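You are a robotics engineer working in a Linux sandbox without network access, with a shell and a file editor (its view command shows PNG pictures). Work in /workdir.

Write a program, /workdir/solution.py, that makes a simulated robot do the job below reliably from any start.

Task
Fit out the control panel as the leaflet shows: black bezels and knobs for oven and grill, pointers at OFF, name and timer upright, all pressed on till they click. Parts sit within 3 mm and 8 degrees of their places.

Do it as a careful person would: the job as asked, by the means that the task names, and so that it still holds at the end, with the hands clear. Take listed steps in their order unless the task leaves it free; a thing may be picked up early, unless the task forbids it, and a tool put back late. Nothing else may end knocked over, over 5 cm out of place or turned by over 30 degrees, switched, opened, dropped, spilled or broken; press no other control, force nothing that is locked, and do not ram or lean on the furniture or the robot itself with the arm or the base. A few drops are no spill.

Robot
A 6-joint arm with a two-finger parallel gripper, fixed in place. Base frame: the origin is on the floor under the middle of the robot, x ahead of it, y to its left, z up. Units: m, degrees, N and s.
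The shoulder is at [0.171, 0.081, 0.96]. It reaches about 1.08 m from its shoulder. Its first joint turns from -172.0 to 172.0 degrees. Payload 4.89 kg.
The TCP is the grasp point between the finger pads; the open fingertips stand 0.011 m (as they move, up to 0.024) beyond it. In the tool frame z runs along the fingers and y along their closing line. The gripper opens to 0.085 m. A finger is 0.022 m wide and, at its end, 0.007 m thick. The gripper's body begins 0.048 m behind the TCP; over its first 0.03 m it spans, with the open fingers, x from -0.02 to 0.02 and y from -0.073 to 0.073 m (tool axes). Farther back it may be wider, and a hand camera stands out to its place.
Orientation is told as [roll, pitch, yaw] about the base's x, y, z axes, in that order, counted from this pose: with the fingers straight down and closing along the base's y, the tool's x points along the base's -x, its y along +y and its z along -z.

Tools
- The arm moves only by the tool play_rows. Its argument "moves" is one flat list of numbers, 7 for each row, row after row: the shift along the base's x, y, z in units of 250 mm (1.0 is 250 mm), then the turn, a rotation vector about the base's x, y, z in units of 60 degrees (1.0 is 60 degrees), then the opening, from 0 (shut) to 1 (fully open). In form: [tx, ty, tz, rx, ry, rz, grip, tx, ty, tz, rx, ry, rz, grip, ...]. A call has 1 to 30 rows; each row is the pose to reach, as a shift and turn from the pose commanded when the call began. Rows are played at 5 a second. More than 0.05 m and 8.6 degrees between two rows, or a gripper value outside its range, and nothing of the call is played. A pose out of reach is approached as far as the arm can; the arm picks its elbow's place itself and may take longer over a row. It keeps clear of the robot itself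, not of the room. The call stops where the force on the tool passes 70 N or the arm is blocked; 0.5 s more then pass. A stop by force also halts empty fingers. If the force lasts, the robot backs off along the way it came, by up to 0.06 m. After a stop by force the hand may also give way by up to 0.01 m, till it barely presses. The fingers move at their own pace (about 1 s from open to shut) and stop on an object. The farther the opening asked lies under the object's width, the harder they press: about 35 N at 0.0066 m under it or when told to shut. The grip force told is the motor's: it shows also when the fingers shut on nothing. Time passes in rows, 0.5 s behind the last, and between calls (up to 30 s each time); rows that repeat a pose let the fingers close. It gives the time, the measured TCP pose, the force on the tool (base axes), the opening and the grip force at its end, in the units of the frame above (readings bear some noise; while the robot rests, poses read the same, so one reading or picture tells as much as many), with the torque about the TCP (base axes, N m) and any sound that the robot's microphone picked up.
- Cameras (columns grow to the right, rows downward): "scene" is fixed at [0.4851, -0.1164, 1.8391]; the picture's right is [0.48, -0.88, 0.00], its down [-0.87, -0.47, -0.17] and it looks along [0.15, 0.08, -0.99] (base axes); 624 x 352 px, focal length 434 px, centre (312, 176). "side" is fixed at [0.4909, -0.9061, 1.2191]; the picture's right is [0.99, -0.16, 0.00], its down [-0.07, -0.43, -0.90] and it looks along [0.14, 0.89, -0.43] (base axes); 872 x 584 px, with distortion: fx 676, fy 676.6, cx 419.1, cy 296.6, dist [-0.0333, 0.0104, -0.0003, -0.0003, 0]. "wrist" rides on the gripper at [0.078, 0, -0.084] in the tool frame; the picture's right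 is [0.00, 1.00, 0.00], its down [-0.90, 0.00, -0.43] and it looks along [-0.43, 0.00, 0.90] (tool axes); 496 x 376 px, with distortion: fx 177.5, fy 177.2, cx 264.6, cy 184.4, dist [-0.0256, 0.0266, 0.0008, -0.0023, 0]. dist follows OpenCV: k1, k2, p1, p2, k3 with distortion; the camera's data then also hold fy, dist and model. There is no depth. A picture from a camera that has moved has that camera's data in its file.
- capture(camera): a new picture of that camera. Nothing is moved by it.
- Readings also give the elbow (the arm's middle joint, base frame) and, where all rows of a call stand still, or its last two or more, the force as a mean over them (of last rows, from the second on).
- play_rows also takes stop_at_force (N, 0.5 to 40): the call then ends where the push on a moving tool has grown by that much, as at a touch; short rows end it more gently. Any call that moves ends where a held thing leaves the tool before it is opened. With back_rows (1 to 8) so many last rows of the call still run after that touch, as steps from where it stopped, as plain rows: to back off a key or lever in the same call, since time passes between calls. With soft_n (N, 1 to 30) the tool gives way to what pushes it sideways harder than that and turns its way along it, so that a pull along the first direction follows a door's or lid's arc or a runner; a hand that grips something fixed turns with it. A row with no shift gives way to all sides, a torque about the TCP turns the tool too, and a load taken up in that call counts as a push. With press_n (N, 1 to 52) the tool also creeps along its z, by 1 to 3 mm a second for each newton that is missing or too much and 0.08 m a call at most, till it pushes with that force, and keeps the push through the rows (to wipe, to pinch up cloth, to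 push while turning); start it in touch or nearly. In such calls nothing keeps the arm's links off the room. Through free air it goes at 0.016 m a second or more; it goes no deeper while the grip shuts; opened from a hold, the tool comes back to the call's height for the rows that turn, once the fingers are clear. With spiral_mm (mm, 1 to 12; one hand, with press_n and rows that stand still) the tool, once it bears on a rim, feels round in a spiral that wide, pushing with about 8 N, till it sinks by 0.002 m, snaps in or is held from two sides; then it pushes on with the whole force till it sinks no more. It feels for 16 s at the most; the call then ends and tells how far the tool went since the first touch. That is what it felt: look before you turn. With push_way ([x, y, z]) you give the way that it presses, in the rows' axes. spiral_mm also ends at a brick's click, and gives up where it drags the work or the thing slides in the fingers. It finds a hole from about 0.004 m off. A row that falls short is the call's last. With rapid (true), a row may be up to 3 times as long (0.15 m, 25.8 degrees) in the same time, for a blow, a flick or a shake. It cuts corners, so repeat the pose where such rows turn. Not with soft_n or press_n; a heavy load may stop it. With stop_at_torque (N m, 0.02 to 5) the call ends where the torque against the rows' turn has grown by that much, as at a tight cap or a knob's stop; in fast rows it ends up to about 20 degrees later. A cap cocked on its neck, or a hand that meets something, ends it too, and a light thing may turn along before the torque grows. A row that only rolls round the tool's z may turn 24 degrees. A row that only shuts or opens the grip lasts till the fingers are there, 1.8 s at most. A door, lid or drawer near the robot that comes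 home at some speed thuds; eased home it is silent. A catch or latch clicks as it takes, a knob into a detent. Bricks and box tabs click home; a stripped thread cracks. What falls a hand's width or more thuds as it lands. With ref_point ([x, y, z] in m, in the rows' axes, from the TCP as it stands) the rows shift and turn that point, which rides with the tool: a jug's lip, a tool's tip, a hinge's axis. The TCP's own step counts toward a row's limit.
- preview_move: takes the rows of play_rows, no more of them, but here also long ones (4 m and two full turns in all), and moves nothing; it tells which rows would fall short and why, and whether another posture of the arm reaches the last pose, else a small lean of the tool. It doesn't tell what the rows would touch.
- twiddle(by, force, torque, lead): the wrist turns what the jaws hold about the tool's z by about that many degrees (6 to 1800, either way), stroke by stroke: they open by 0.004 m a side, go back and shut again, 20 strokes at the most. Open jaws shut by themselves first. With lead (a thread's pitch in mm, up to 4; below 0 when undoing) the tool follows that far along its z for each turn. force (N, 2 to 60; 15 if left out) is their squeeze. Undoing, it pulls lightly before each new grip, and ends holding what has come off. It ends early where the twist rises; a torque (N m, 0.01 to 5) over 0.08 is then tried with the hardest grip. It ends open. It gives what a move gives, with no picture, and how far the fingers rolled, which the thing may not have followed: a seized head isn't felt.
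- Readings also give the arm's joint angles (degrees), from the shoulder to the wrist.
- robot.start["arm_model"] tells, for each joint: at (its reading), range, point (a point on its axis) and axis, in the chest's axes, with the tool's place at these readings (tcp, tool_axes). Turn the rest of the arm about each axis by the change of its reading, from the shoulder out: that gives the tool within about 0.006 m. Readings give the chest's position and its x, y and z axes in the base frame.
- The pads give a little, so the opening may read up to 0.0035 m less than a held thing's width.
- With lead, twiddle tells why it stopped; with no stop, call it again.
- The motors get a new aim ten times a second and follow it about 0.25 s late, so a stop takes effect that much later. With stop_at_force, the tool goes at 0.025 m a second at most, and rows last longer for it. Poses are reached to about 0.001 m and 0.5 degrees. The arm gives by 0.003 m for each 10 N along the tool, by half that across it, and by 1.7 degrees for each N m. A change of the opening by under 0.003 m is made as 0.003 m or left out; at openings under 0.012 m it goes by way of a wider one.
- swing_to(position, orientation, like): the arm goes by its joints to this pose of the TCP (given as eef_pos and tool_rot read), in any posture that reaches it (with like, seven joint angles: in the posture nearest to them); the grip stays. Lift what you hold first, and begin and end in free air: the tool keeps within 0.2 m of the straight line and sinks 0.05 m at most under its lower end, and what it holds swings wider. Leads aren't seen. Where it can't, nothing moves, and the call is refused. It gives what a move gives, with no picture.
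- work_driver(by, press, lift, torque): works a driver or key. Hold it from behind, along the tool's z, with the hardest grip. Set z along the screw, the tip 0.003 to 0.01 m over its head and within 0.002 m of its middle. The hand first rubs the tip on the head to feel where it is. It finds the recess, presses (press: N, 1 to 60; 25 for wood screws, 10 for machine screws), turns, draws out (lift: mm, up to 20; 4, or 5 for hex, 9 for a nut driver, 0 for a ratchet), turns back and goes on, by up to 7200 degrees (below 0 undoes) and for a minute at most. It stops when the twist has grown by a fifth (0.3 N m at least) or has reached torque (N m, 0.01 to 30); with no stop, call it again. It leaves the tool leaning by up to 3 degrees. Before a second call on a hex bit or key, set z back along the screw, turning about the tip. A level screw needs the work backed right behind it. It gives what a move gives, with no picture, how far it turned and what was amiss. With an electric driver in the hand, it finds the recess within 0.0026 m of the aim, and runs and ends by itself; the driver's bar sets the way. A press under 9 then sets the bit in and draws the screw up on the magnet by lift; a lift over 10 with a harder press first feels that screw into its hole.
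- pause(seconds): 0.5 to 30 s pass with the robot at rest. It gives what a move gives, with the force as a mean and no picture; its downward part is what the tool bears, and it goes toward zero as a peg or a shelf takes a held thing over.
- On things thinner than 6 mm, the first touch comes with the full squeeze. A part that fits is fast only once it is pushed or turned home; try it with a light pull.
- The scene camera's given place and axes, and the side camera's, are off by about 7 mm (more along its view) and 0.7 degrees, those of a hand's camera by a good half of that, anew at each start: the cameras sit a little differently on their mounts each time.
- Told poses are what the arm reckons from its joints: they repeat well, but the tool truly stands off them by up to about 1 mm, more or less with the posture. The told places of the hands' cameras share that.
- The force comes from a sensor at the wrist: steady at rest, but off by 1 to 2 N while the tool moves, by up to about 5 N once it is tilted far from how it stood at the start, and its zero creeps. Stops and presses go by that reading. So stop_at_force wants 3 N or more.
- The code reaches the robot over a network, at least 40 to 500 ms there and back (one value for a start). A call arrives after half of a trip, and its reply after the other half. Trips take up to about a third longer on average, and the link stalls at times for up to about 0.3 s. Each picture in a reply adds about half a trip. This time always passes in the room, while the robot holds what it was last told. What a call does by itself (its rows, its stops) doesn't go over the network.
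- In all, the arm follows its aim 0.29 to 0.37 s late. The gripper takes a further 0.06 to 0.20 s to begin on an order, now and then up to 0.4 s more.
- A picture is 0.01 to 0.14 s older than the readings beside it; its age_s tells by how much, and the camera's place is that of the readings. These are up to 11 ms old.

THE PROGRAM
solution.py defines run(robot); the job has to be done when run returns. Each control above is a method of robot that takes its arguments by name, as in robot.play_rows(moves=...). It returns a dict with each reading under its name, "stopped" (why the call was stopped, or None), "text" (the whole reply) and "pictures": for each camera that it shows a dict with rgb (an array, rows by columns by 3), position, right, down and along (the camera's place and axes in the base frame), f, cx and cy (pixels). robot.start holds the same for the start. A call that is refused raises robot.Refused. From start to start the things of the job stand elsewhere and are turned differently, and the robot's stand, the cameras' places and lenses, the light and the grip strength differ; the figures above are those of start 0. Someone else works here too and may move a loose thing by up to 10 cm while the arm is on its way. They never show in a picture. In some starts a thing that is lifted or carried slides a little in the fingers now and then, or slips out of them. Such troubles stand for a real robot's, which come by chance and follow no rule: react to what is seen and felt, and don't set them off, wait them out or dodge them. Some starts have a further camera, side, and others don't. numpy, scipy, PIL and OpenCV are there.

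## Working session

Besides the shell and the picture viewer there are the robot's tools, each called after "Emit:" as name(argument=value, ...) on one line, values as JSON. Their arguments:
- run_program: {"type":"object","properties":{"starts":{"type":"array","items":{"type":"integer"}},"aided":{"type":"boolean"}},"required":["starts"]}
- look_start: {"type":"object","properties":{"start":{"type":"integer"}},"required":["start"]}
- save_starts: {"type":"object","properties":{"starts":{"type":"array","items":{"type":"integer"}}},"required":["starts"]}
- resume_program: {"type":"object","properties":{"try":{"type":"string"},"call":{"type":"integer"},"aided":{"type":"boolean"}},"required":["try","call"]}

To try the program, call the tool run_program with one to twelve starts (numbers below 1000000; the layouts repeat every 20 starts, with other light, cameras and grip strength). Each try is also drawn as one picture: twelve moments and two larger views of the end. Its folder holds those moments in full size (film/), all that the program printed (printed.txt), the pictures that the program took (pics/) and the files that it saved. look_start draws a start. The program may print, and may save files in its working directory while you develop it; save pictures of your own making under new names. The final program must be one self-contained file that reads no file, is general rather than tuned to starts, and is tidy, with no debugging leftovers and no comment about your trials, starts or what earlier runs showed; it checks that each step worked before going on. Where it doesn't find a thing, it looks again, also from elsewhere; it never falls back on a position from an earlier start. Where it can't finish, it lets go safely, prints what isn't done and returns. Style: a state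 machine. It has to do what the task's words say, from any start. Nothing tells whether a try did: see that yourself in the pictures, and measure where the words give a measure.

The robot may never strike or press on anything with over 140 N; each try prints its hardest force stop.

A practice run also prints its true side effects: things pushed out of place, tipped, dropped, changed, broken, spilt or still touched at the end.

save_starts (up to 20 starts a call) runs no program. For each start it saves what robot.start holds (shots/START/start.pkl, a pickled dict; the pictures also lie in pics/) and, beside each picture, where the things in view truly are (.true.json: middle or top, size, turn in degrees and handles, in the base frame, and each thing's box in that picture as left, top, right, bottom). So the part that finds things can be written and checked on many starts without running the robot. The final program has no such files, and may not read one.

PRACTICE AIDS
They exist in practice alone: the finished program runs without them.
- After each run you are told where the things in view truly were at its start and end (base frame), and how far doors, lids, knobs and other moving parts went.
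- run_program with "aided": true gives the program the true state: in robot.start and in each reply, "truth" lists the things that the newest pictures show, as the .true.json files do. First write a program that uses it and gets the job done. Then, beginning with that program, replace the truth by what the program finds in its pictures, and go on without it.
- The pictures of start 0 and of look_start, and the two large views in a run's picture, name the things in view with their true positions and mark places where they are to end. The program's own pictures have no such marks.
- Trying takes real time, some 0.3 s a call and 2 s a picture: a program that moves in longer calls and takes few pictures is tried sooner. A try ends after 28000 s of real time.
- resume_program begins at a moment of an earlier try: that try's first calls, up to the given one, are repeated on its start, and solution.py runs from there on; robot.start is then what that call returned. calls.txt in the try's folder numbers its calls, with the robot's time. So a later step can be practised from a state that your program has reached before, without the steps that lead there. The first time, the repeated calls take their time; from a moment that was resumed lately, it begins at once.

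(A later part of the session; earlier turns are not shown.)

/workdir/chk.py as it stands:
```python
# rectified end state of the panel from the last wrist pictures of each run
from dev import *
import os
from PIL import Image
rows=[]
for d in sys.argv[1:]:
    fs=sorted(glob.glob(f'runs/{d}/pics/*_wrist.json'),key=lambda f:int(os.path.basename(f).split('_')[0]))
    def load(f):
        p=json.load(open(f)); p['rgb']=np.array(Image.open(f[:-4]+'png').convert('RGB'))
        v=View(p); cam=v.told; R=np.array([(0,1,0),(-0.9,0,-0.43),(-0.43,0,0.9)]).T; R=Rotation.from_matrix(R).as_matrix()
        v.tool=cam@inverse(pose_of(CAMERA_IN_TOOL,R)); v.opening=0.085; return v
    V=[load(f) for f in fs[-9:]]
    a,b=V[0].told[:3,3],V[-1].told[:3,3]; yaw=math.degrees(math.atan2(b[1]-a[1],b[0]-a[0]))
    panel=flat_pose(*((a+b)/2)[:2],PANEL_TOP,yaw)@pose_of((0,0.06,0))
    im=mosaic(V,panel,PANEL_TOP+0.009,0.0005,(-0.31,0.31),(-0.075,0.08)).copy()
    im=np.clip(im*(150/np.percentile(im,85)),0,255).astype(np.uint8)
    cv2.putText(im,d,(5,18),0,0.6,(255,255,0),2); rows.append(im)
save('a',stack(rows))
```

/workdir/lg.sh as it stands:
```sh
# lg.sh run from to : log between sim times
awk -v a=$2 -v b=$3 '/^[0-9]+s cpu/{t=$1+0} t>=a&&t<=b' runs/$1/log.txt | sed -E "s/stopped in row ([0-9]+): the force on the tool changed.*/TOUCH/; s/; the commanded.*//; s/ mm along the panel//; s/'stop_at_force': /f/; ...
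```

Emit:
run_program(starts=[93,95,97,99,63,76])

```text
start 93: the program ran to its end; ended at 1038 s after 494 calls; force stops 0; side effects: none; picture: runs/014_start93/film.png
truly, at the start (base frame, m): blue control panel middle [0.886, -0.073, 0.77], turned -92.0 degrees; brass bezel middle [0.63, 0.274, 0.756], turned -1.0 degrees; brass bezel middle [0.628, 0.177, 0.756], turned -177.0 degrees; brass bezel middle [0.646, 0.021, 0.756], turned -90.0 degrees; brass bezel middle [0.646, -0.063, 0.756], turned -90.0 degrees; brass bezel middle [0.766, 0.285, 0.756], turned 1.0 degrees; black bezel middle [0.646, 0.105, 0.756], turned -90.0 degrees; black bezel middle [0.724, 0.189, 0.756], turned -90.0 degrees; timer module middle [0.724, -0.333, 0.763], turned -90.0 degrees; brass pointer knob middle [0.653, -0.153, 0.766], turned 75.0 degrees; brass pointer knob middle [0.636, -0.353, 0.766], turned -137.0 degrees; brass pointer knob middle [0.621, -0.432, 0.766], turned 115.0 degrees; brass pointer knob middle [0.729, -0.152, 0.766], turned -49.0 degrees; brass pointer knob middle [0.725, -0.25, 0.766], turned -160.0 degrees; black pointer knob middle [0.647, -0.26, 0.766], turned -55.0 degrees; black pointer knob middle [0.647, -0.513, 0.766], turned -110.0 degrees
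truly, at the end (base frame, m): blue control panel middle [0.886, -0.073, 0.77], turned -92.0 degrees; brass bezel middle [0.872, 0.117, 0.782], turned 36.0 degrees; brass bezel middle [0.869, 0.048, 0.782], turned 133.0 degrees; brass bezel middle [0.863, -0.093, 0.782], turned -93.0 degrees; brass bezel middle [0.866, -0.022, 0.782], turned -115.0 degrees; brass bezel middle [0.873, 0.187, 0.782], turned 45.0 degrees; black bezel middle [0.857, -0.262, 0.782], turned -122.0 degrees; black bezel middle [0.855, -0.332, 0.782], turned -122.0 degrees; timer module middle [0.907, -0.18, 0.777], turned -92.0 degrees; brass pointer knob middle [0.875, 0.187, 0.801], turned -92.0 degrees; brass pointer knob middle [0.867, -0.023, 0.801], turned -92.0 degrees; brass pointer knob middle [0.872, 0.117, 0.801], turned -91.0 degrees; brass pointer knob middle [0.87, 0.047, 0.801], turned -92.0 degrees; brass pointer knob middle [0.865, -0.093, 0.801], turned -91.0 degrees; black pointer knob middle [0.856, -0.332, 0.801], turned -92.0 degrees; black pointer knob middle [0.858, -0.262, 0.801], turned -92.0 degrees
2s cpu1 SURVEY 
1031s cpu224 LEAVE 
undone [] tries [1, 1, 1, 1, 1, 1, 1, 1, 1, 1, 1, 1, 1, 1, 1, 1, 1, 1, 1, 1] rss 407

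start 95: the program ran to its end; ended at 1075 s after 490 calls; force stops 0; side effects: none; picture: runs/014_start95/film.png
truly, at the start (base frame, m): blue control panel middle [0.777, -0.167, 0.77], turned -92.0 degrees; brass bezel middle [0.531, 0.259, 0.756], turned 109.0 degrees; brass bezel middle [0.52, 0.172, 0.756], turned 88.0 degrees; brass bezel middle [0.546, -0.029, 0.756], turned -90.0 degrees; brass bezel middle [0.564, -0.141, 0.756], turned 0.0 degrees; brass bezel middle [0.67, 0.23, 0.754], turned -14.0 degrees; black bezel middle [0.534, 0.076, 0.756], turned 50.0 degrees; black bezel middle [0.624, 0.139, 0.756], turned -90.0 degrees; timer module middle [0.641, -0.391, 0.763], turned -165.0 degrees; brass pointer knob middle [0.547, -0.226, 0.766], turned -70.0 degrees; brass pointer knob middle [0.547, -0.395, 0.766], turned -125.0 degrees; brass pointer knob middle [0.524, -0.466, 0.766], turned -147.0 degrees; brass pointer knob middle [0.625, -0.227, 0.766], turned -100.0 degrees; brass pointer knob middle [0.625, -0.3, 0.766], turned -160.0 degrees; black pointer knob middle [0.561, -0.315, 0.766], turned -179.0 degrees; black pointer knob middle [0.526, -0.535, 0.766], turned 84.0 degrees
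truly, at the end (base frame, m): blue control panel middle [0.777, -0.167, 0.77], turned -92.0 degrees; brass bezel middle [0.758, -0.046, 0.782], turned 42.0 degrees; brass bezel middle [0.756, -0.116, 0.782], turned 34.0 degrees; brass bezel middle [0.755, -0.187, 0.782], turned -103.0 degrees; brass bezel middle [0.76, 0.023, 0.782], turned -15.0 degrees; brass bezel middle [0.762, 0.094, 0.782], turned -60.0 degrees; black bezel middle [0.75, -0.356, 0.782], turned 14.0 degrees; black bezel middle [0.748, -0.426, 0.782], turned -132.0 degrees; timer module middle [0.799, -0.273, 0.777], turned -91.0 degrees; brass pointer knob middle [0.763, 0.094, 0.801], turned -91.0 degrees; brass pointer knob middle [0.756, -0.186, 0.801], turned -91.0 degrees; brass pointer knob middle [0.761, 0.024, 0.801], turned -92.0 degrees; brass pointer knob middle [0.759, -0.046, 0.801], turned -92.0 degrees; brass pointer knob middle [0.758, -0.116, 0.801], turned -92.0 degrees; black pointer knob middle [0.749, -0.426, 0.801], turned -92.0 degrees; black pointer knob middle [0.751, -0.356, 0.801], turned -92.0 degrees
2s cpu1 SURVEY 
1068s cpu261 LEAVE 
undone [] tries [1, 1, 1, 1, 1, 1, 1, 1, 1, 1, 1, 1, 1, 1, 1, 1, 1, 1, 1, 1] rss 426

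start 97: the program ran to its end; ended at 1218 s after 524 calls; force stops 0; side effects: none; picture: runs/014_start97/film.png
truly, at the start (base frame, m): blue control panel middle [0.788, -0.104, 0.77], turned -88.0 degrees; brass bezel middle [0.514, 0.297, 0.756], turned -23.0 degrees; brass bezel middle [0.535, 0.212, 0.756], turned -79.0 degrees; brass bezel middle [0.546, 0.021, 0.756], turned -90.0 degrees; brass bezel middle [0.546, -0.063, 0.756], turned -90.0 degrees; brass bezel middle [0.66, 0.3, 0.756], turned 52.0 degrees; black bezel middle [0.546, 0.105, 0.756], turned -90.0 degrees; black bezel middle [0.624, 0.189, 0.756], turned -90.0 degrees; timer module middle [0.66, -0.325, 0.763], turned 56.0 degrees; brass pointer knob middle [0.561, -0.172, 0.766], turned 70.0 degrees; brass pointer knob middle [0.498, -0.354, 0.762], turned -40.0 degrees; brass pointer knob middle [0.548, -0.426, 0.766], turned -30.0 degrees; brass pointer knob middle [0.649, -0.162, 0.766], turned 36.0 degrees; brass pointer knob middle [0.625, -0.248, 0.766], turned -160.0 degrees; black pointer knob middle [0.548, -0.258, 0.766], turned -55.0 degrees; black pointer knob middle [0.57, -0.488, 0.766], turned 177.0 degrees
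truly, at the end (base frame, m): blue control panel middle [0.788, -0.104, 0.77], turned -88.0 degrees; brass bezel middle [0.76, 0.085, 0.782], turned -87.0 degrees; brass bezel middle [0.762, 0.015, 0.782], turned -136.0 degrees; brass bezel middle [0.766, -0.125, 0.782], turned -106.0 degrees; brass bezel middle [0.764, -0.056, 0.782], turned -106.0 degrees; brass bezel middle [0.758, 0.155, 0.782], turned -3.0 degrees; black bezel middle [0.774, -0.365, 0.782], turned -130.0 degrees; black bezel middle [0.772, -0.295, 0.782], turned -138.0 degrees; timer module middle [0.816, -0.209, 0.777], turned -88.0 degrees; brass pointer knob middle [0.764, 0.015, 0.801], turned -88.0 degrees; brass pointer knob middle [0.759, 0.155, 0.801], turned -88.0 degrees; brass pointer knob middle [0.766, -0.055, 0.801], turned -88.0 degrees; brass pointer knob middle [0.761, 0.085, 0.801], turned -87.0 degrees; brass pointer knob middle [0.768, -0.125, 0.801], turned -88.0 degrees; black pointer knob middle [0.773, -0.295, 0.801], turned -88.0 degrees; black pointer knob middle [0.775, -0.365, 0.801], turned -88.0 degrees
2s cpu1 SURVEY 
1211s cpu270 LEAVE 
undone [] tries [1, 1, 2, 2, 1, 1, 1, 1, 1, 1, 1, 1, 1, 1, 1, 1, 1, 1, 1, 1] rss 451

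start 99: the program ran to its end; ended at 1477 s after 594 calls; force stops 0; side effects: none; picture: runs/014_start99/film.png
truly, at the start (base frame, m): blue control panel middle [0.783, -0.094, 0.77], turned -90.0 degrees; brass bezel middle [0.504, 0.289, 0.756], turned 109.0 degrees; brass bezel middle [0.546, 0.189, 0.756], turned -90.0 degrees; brass bezel middle [0.546, 0.021, 0.756], turned -90.0 degrees; brass bezel middle [0.546, -0.063, 0.756], turned -90.0 degrees; brass bezel middle [0.624, 0.273, 0.756], turned -90.0 degrees; black bezel middle [0.511, 0.106, 0.756], turned 114.0 degrees; black bezel middle [0.624, 0.189, 0.756], turned -90.0 degrees; timer module middle [0.665, -0.333, 0.763], turned -45.0 degrees; brass pointer knob middle [0.562, -0.145, 0.766], turned -2.0 degrees; brass pointer knob middle [0.556, -0.339, 0.766], turned -122.0 degrees; brass pointer knob middle [0.534, -0.429, 0.766], turned -178.0 degrees; brass pointer knob middle [0.634, -0.171, 0.766], turned 118.0 degrees; brass pointer knob middle [0.653, -0.24, 0.766], turned 44.0 degrees; black pointer knob middle [0.551, -0.253, 0.766], turned -52.0 degrees; black pointer knob middle [0.588, -0.497, 0.766], turned -171.0 degrees
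truly, at the end (base frame, m): blue control panel middle [0.784, -0.083, 0.77], turned -89.0 degrees; brass bezel middle [0.76, 0.176, 0.782], turned 143.0 degrees; brass bezel middle [0.762, -0.034, 0.782], turned -142.0 degrees; brass bezel middle [0.761, 0.036, 0.782], turned -118.0 degrees; brass bezel middle [0.762, -0.104, 0.782], turned -77.0 degrees; brass bezel middle [0.761, 0.106, 0.782], turned -153.0 degrees; black bezel middle [0.764, -0.274, 0.782], turned 72.0 degrees; black bezel middle [0.765, -0.344, 0.782], turned -129.0 degrees; timer module middle [0.81, -0.188, 0.777], turned -89.0 degrees; brass pointer knob middle [0.761, 0.176, 0.801], turned -90.0 degrees; brass pointer knob middle [0.763, -0.034, 0.801], turned -89.0 degrees; brass pointer knob middle [0.762, 0.036, 0.801], turned -90.0 degrees; brass pointer knob middle [0.762, 0.106, 0.801], turned -89.0 degrees; brass pointer knob middle [0.764, -0.104, 0.801], turned -90.0 degrees; black pointer knob middle [0.766, -0.274, 0.801], turned -89.0 degrees; black pointer knob middle [0.766, -0.344, 0.801], turned -89.0 degrees
3s cpu1 SURVEY 
241s cpu103 SEARCH red lamp at 260
463s cpu164 SEARCH name plate at -120
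1469s cpu327 LEAVE 
undone [] tries [1, 1, 3, 1, 3, 1, 1, 1, 1, 1, 1, 1, 1, 1, 1, 1, 1, 1, 1, 1] rss 429

start 63: the program ran to its end; ended at 1041 s after 529 calls; force stops 0; side effects: none; picture: runs/014_start63/film.png
truly, at the start (base frame, m): blue control panel middle [0.838, -0.074, 0.77], turned -89.0 degrees; brass bezel middle [0.617, 0.359, 0.756], turned 179.0 degrees; brass bezel middle [0.604, 0.246, 0.756], turned -92.0 degrees; brass bezel middle [0.597, 0.078, 0.756], turned -92.0 degrees; brass bezel middle [0.602, -0.023, 0.756], turned -69.0 degrees; brass bezel middle [0.695, 0.316, 0.756], turned -75.0 degrees; black bezel middle [0.6, 0.162, 0.756], turned -92.0 degrees; black bezel middle [0.682, 0.243, 0.756], turned -92.0 degrees; timer module middle [0.674, -0.283, 0.763], turned -90.0 degrees; brass pointer knob middle [0.62, -0.133, 0.766], turned -176.0 degrees; brass pointer knob middle [0.569, -0.304, 0.766], turned 61.0 degrees; brass pointer knob middle [0.597, -0.378, 0.766], turned -30.0 degrees; brass pointer knob middle [0.683, -0.095, 0.766], turned 31.0 degrees; brass pointer knob middle [0.674, -0.2, 0.766], turned -160.0 degrees; black pointer knob middle [0.597, -0.21, 0.766], turned -55.0 degrees; black pointer knob middle [0.638, -0.514, 0.762], turned -33.0 degrees
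truly, at the end (base frame, m): blue control panel middle [0.838, -0.074, 0.77], turned -89.0 degrees; brass bezel middle [0.813, 0.116, 0.782], turned 120.0 degrees; brass bezel middle [0.815, -0.023, 0.782], turned -149.0 degrees; brass bezel middle [0.816, -0.094, 0.782], turned -105.0 degrees; brass bezel middle [0.814, 0.047, 0.782], turned -99.0 degrees; brass bezel middle [0.811, 0.186, 0.782], turned -39.0 degrees; black bezel middle [0.818, -0.264, 0.782], turned -142.0 degrees; black bezel middle [0.819, -0.334, 0.782], turned -139.0 degrees; timer module middle [0.864, -0.178, 0.777], turned -89.0 degrees; brass pointer knob middle [0.817, -0.094, 0.801], turned -89.0 degrees; brass pointer knob middle [0.814, 0.116, 0.801], turned -92.0 degrees; brass pointer knob middle [0.816, -0.024, 0.801], turned -89.0 degrees; brass pointer knob middle [0.813, 0.186, 0.801], turned -89.0 degrees; brass pointer knob middle [0.815, 0.046, 0.801], turned -89.0 degrees; black pointer knob middle [0.821, -0.334, 0.801], turned -89.0 degrees; black pointer knob middle [0.82, -0.264, 0.801], turned -89.0 degrees
1s cpu1 SURVEY 
325s cpu141 SEARCH name plate at -120
1034s cpu281 LEAVE 
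undone [] tries [1, 1, 2, 1, 2, 1, 1, 1, 1, 1, 1, 1, 1, 1, 1, 1, 1, 1, 1, 1] rss 414

start 76: the program ran to its end; ended at 1830 s after 872 calls; force stops 0; side effects: cp knob2 on the floor; picture: runs/014_start76/film.png
truly, at the start (base frame, m): blue control panel middle [0.985, -0.046, 0.77], turned -90.0 degrees; brass bezel middle [0.712, 0.349, 0.756], turned -28.0 degrees; brass bezel middle [0.746, 0.239, 0.756], turned -90.0 degrees; brass bezel middle [0.746, 0.071, 0.756], turned -90.0 degrees; brass bezel middle [0.746, -0.013, 0.756], turned -90.0 degrees; brass bezel middle [0.835, 0.345, 0.756], turned 155.0 degrees; black bezel middle [0.764, 0.148, 0.756], turned -163.0 degrees; black bezel middle [0.824, 0.239, 0.756], turned -90.0 degrees; timer module middle [0.782, -0.294, 0.763], turned 138.0 degrees; brass pointer knob middle [0.747, -0.126, 0.766], turned -70.0 degrees; brass pointer knob middle [0.699, -0.285, 0.763], turned -63.0 degrees; brass pointer knob middle [0.698, -0.364, 0.762], turned -59.0 degrees; brass pointer knob middle [0.839, -0.102, 0.766], turned 17.0 degrees; brass pointer knob middle [0.824, -0.2, 0.766], turned -160.0 degrees; black pointer knob middle [0.76, -0.221, 0.766], turned -20.0 degrees; black pointer knob middle [0.772, -0.501, 0.766], turned 129.0 degrees
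truly, at the end (base frame, m): blue control panel middle [0.985, -0.046, 0.77], turned -90.0 degrees; brass bezel middle [0.964, 0.144, 0.782], turned 48.0 degrees; brass bezel middle [0.963, 0.004, 0.782], turned -148.0 degrees; brass bezel middle [0.964, 0.074, 0.782], turned -137.0 degrees; brass bezel middle [0.963, -0.066, 0.782], turned -96.0 degrees; brass bezel middle [0.964, 0.214, 0.782], turned 170.0 degrees; black bezel middle [0.961, -0.306, 0.782], turned 167.0 degrees; black bezel middle [0.962, -0.236, 0.782], turned -147.0 degrees; timer module middle [1.009, -0.152, 0.777], turned -90.0 degrees; brass pointer knob middle [0.965, 0.004, 0.801], turned -90.0 degrees; brass pointer knob middle [0.966, 0.144, 0.801], turned -91.0 degrees; brass pointer knob middle [0.694, 0.548, 0.014], turned 108.0 degrees; brass pointer knob middle [0.965, 0.074, 0.801], turned -90.0 degrees; brass pointer knob middle [0.964, -0.066, 0.801], turned -91.0 degrees; black pointer knob middle [0.963, -0.306, 0.801], turned -91.0 degrees; black pointer knob middle [0.963, -0.236, 0.801], turned -90.0 degrees
1s cpu1 SURVEY 
1100s cpu248 SEARCH brass knob at -190
1168s cpu267 SURVEY brass knob at -260
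1239s cpu292 SURVEY brass knob at -260
1344s cpu321 SURVEY brass knob at -260
1456s cpu348 SURVEY brass knob at -260
1557s cpu374 SURVEY brass knob at -260
1664s cpu401 SURVEY brass knob at -260
1774s cpu424 SURVEY brass knob at -260
1822s cpu428 LEAVE 
undone ['brass knob at -260 mm along the panel'] tries [1, 1, 1, 2, 2, 1, 1, 1, 1, 1, 1, 1, 1, 1, 1, 1, 1, 1, 2, 35] rss 531
```

```bash
cd /workdir; bash lg.sh 014_start76 1040 1170 | cut -c1-260
```

```text
1045s cpu243 GRASP brass knob at -120 pinch0 cost1.0 lean0>0 open25 rise0.0
    call 1  err (0.88 0.32 -0.09) 0.55 F (0.40 0.80 -0.30) w 24.7 
    call 8 {f7} err (-0.82 0.02 0.11) 0.37 F (0.40 0.50 -0.20) w 24.7 
    call 1  err (0.00 0.00 0.10) 0.10 F (0.40 0.50 0.20) w 12.7 
1056s cpu243 LIFT brass knob at -120
    call 5 {f12} err (0.00 -0.80 0.10) 0.10 F (0.40 0.30 -1.4) w 12.7 
1058s cpu243 CARRY brass knob at -120
    call 17  err (0.24 0.36 -0.40) 0.37 F (0.30 0.00 -0.50) w 12.7 
1063s cpu243 INSERT brass knob at -120
    call 6 {f5} err (0.54 -0.44 1.4) 0.23 F (-0.10 0.00 1.3) w 12.7 
    inserted (0.54 -0.44 1.4)
    call 1  err (-0.40 0.10 -1.3) 0.00 F (0.00 0.60 -0.30) w 24.7 
    call 1  err (0.10 0.05 0.00) 0.00 F (-0.10 0.20 -0.40) w 24.7 
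1068s cpu243 PRESS brass knob at -120
    call 2  err (0.15 0.23 0.32) 0.19 F (0.00 0.30 -0.40) w 0.00 
    call 8 {f4} err (0.15 0.43 5.1) 0.58 F (0.10 0.40 0.50) w 0.00 TOUCH
    call 6 {'press_n': 30} err (0.20 -0.20 -1.4) 0.30 F (-4.3 0.60 28.6) w 0.00  heard: snap
    pressed 30 (0.35 0.23 -0.28) 1
    call 2  err (-0.30 -0.10 -18.4) 0.30 F (-0.30 0.60 -0.20) w 0.00 
1076s cpu244 CHOOSE brass knob at -120
1076s cpu244 PLAN_PART brass knob at -190
1076s cpu244 LOOK brass knob at -190 rss405
    call 13  err (-0.20 -0.43 0.38) 0.32 F (0.20 0.30 0.00) w 24.7 
    call 5  err (0.04 0.64 -0.20) 0.35 F (-0.20 0.30 0.30) w 24.7 
    call 8  err (0.04 -0.32 0.03) 0.47 F (0.80 1.3 -0.60) w 24.7 
    still brass knob 0.68 0.51 1.4
    still brass knob 0.59 0.53 1.3
    part brass knob (697.7 -363.2 762.2) tilt 34.2 yaw -60.4 0.62 0.52 False True d021_look_brass_knob.png
1085s cpu248 GRASP brass knob at -190 pinch0 cost1.9 lean41>8 open25 rise0.0
    call 1  err (0.30 -0.28 -0.09) 0.27 F (0.60 1.5 -0.70) w 24.7 
    call 9 {f7} err (0.04 0.16 0.52) 0.27 F (0.50 1.6 -0.20) w 24.7 
    call 1  err (0.10 -0.10 -0.50) 0.10 F (0.90 1.3 0.00) w 12.7 
1095s cpu248 LIFT brass knob at -190
    call 5 {f12} err (0.10 0.50 -0.30) 0.09 F (0.80 1.3 -1.9) w 12.7 
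1097s cpu248 CARRY brass knob at -190
    call 6  err (-31.0 -0.21 -0.03) 0.71 F (0.90 1.5 -0.80) w 0.00 stopped in row 5: the held thing left the tool
    call 1  err (0.00 0.00 0.00) 0.14 F (0.50 1.3 -1.0) w 0.00 
1100s cpu248 SEARCH brass knob at -190
    call 7  err (-0.58 0.73 -0.04) 0.29 F (-0.10 0.40 0.50) w 84.7 
    call 4  err (0.09 0.09 -0.09) 0.20 F (0.10 -0.20 -0.30) w 84.7 
    call 4  err (0.20 -0.20 0.60) 0.20 F (0.00 0.20 -0.30) w 84.7 
    call 5  err (-0.10 0.00 -0.50) 0.25 F (-0.40 0.10 -0.40) w 84.7 
    call 4  err (0.20 -0.50 -0.30) 0.32 F (-0.20 0.50 -0.80) w 84.7 
    call 4  err (-0.50 0.20 -0.40) 0.14 F (-0.60 0.70 -0.40) w 84.7 
    still brass knob 0.51 0.52 0.96
1114s cpu263 CHOOSE brass knob at -190
1114s cpu264 PLAN_PART brass knob at -190
1114s cpu264 LOOK brass knob at -190 rss409
    call 5  err (0.75 0.51 0.50) 0.26 F (-0.10 0.40 -0.50) w 24.7 
    call 5  err (-0.27 0.08 0.10) 0.43 F (0.30 0.30 -0.20) w 24.7 
    call 8  err (0.18 -0.56 0.15) 0.19 F (0.70 1.5 -0.20) w 24.7 
    still brass knob 0.68 0.53 1.6
    part brass knob (699.0 -284.7 763.1) tilt 39.6 yaw -62.9 0.62 0.49 False True d022_look_brass_knob.png
1138s cpu267 GRASP brass knob at -190 pinch0 cost2.1 lean40>0 open25 rise0.0
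    call 1  err (0.32 -0.05 0.14) 0.27 F (0.50 1.7 -0.30) w 24.7 
    call 11 {f7} err (-0.59 -0.00 0.09) 0.33 F (0.40 1.3 0.30) w 24.7 
    call 1  err (-0.10 0.10 0.10) 0.30 F (0.50 1.4 -0.30) w 13.2 
1148s cpu267 LIFT brass knob at -190
    call 5 {f12} err (0.00 0.30 -0.70) 0.10 F (0.00 0.80 -1.5) w 13.2 
1150s cpu267 CARRY brass knob at -190
    call 6  err (0.08 0.36 0.69) 0.00 F (0.00 1.1 -1.3) w 13.2 
    call 13  err (-0.01 -0.60 -0.68) 0.18 F (-0.10 0.40 -0.70) w 13.2 
1156s cpu267 INSERT brass knob at -190
    call 6 {f5} err (0.39 -0.20 0.92) 0.18 F (-0.20 0.40 1.3) w 13.2 
    inserted (0.39 -0.20 0.92)
    call 1  err (-0.10 -0.10 -0.40) 0.30 F (0.10 0.50 0.30) w 24.7 
    call 1  err (-0.60 -0.01 -0.10) 0.00 F (-0.10 0.30 -0.60) w 24.7 
1160s cpu267 PRESS brass knob at -190
    call 3  err (0.57 0.52 -0.06) 0.20 F (0.00 0.70 -0.20) w 0.00 
    call 8 {f4} err (0.07 -0.28 5.1) 0.24 F (-0.10 1.1 0.30) w 0.00 TOUCH
    call 6 {'press_n': 30} err (0.10 0.20 -1.2) 0.32 F (-4.9 0.60 30.6) w 0.00  heard: snap
    pressed 30 (0.17 -0.08 -0.06) 1
    call 2  err (-0.30 -0.10 -19.6) 0.41 F (0.40 1.0 0.00) w 0.00 
1168s cpu267 CHOOSE brass knob at -190
1168s cpu267 PLAN_PART brass knob at -260
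1168s cpu267 SURVEY brass knob at -260
    call 13  err (-0.10 -0.55 0.46) 0.47 F (-0.10 1.2 0.00) w 84.7 
    call 5  err (0.72 0.13 0.12) 0.31 F (0.00 0.70 -0.20) w 84.7 
    call 5  err (-0.48 0.33 -0.09) 0.09 F (0.20 1.0 -0.10) w 84.7 
    call 5  err (-0.32 -0.10 0.11) 0.45 F (0.10 1.1 0.10) w 84.7 
    call 12  err (-0.29 -0.13 -0.18) 0.35 F (0.00 0.80 0.30) w 84.7 
    call 4  err (0.45 0.80 0.30) 0.24 F (0.60 0.40 0.00) w 84.7 
    call 4  err (0.07 -0.13 0.00) 0.42 F (-0.50 0.40 0.10) w 84.7 
    call 4  err (0.19 -0.46 0.20) 0.24 F (0.10 0.40 -0.50) w 84.7 
    call 4  err (-0.40 0.31 -0.20) 0.45 F (0.10 0.30 0.20) w 84.7 
    call 4  err (0.12 0.07 0.00) 0.37 F (-0.20 -0.10 -0.10) w 84.7 
    call 4  err (0.23 -0.16 -0.20) 0.36 F (0.00 0.00 -0.10) w 84.7 
    call 4  err (-0.15 0.11 0.20) 0.57 F (0.50 0.30 0.00) w 84.7 
    call 4  err (-0.33 -0.12 0.20) 0.33 F (0.30 -0.10 0.30) w 84.7 
    call 4  err (0.28 0.45 0.20) 0.20 F (0.00 0.80 0.20) w 84.7 
    call 24  err (0.37 -0.93 -0.25) 0.31 F (-0.30 0.60 0.00) w 84.7 
    call 4  err (0.14 0.52 -0.40) 0.13 F (0.00 1.2 0.00) w 84.7 
    call 4  err (-0.88 0.15 0.10) 0.13 F (0.00 0.80 -0.10) w 84.7 
    call 4  err (0.71 -0.82 0.20) 0.13 F (0.30 0.60 0.30) w 84.7 
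    call 4  err (-0.11 0.01 0.10) 0.13 F (-0.20 0.80 -0.40) w 84.7 
    call 4  err (-0.03 0.14 -0.20) 0.44 F (-0.20 0.70 0.20) w 84.7 
    call 4  err (0.26 0.27 0.20) 0.18 F (-0.20 1.1 0.00) w 84.7 
    call 4  err (-1.2 -0.39 -0.60) 0.08 F (-0.20 1.1 -0.10) w 84.7 
    call 4  err (0.58 0.79 0.61) 0.51 F (-0.30 0.80 0.20) w 84.7 
    call 8  err (0.13 0.11 -0.27) 0.35 F (0.10 0.50 0.50) w 84.7 
    call 5  err (-0.15 -0.13 -0.00) 0.38 F (0.60 0.60 0.30) w 84.7 
    call 5  err (0.23 -0.12 0.09) 0.33 F (0.20 1.0 0.00) w 84.7 
    call 5  err (-0.14 -0.22 -0.24) 0.21 F (0.20 1.8 -0.30) w 84.7 
```

```bash
cd /workdir; export OMP_NUM_THREADS=1 OPENBLAS_NUM_THREADS=1; python3 chk.py 014_start93 014_start95 014_start97; cp v/a.png v/b.png; python3 chk.py 014_start99 014_start63 014_start76
```

```text
(no output)
```

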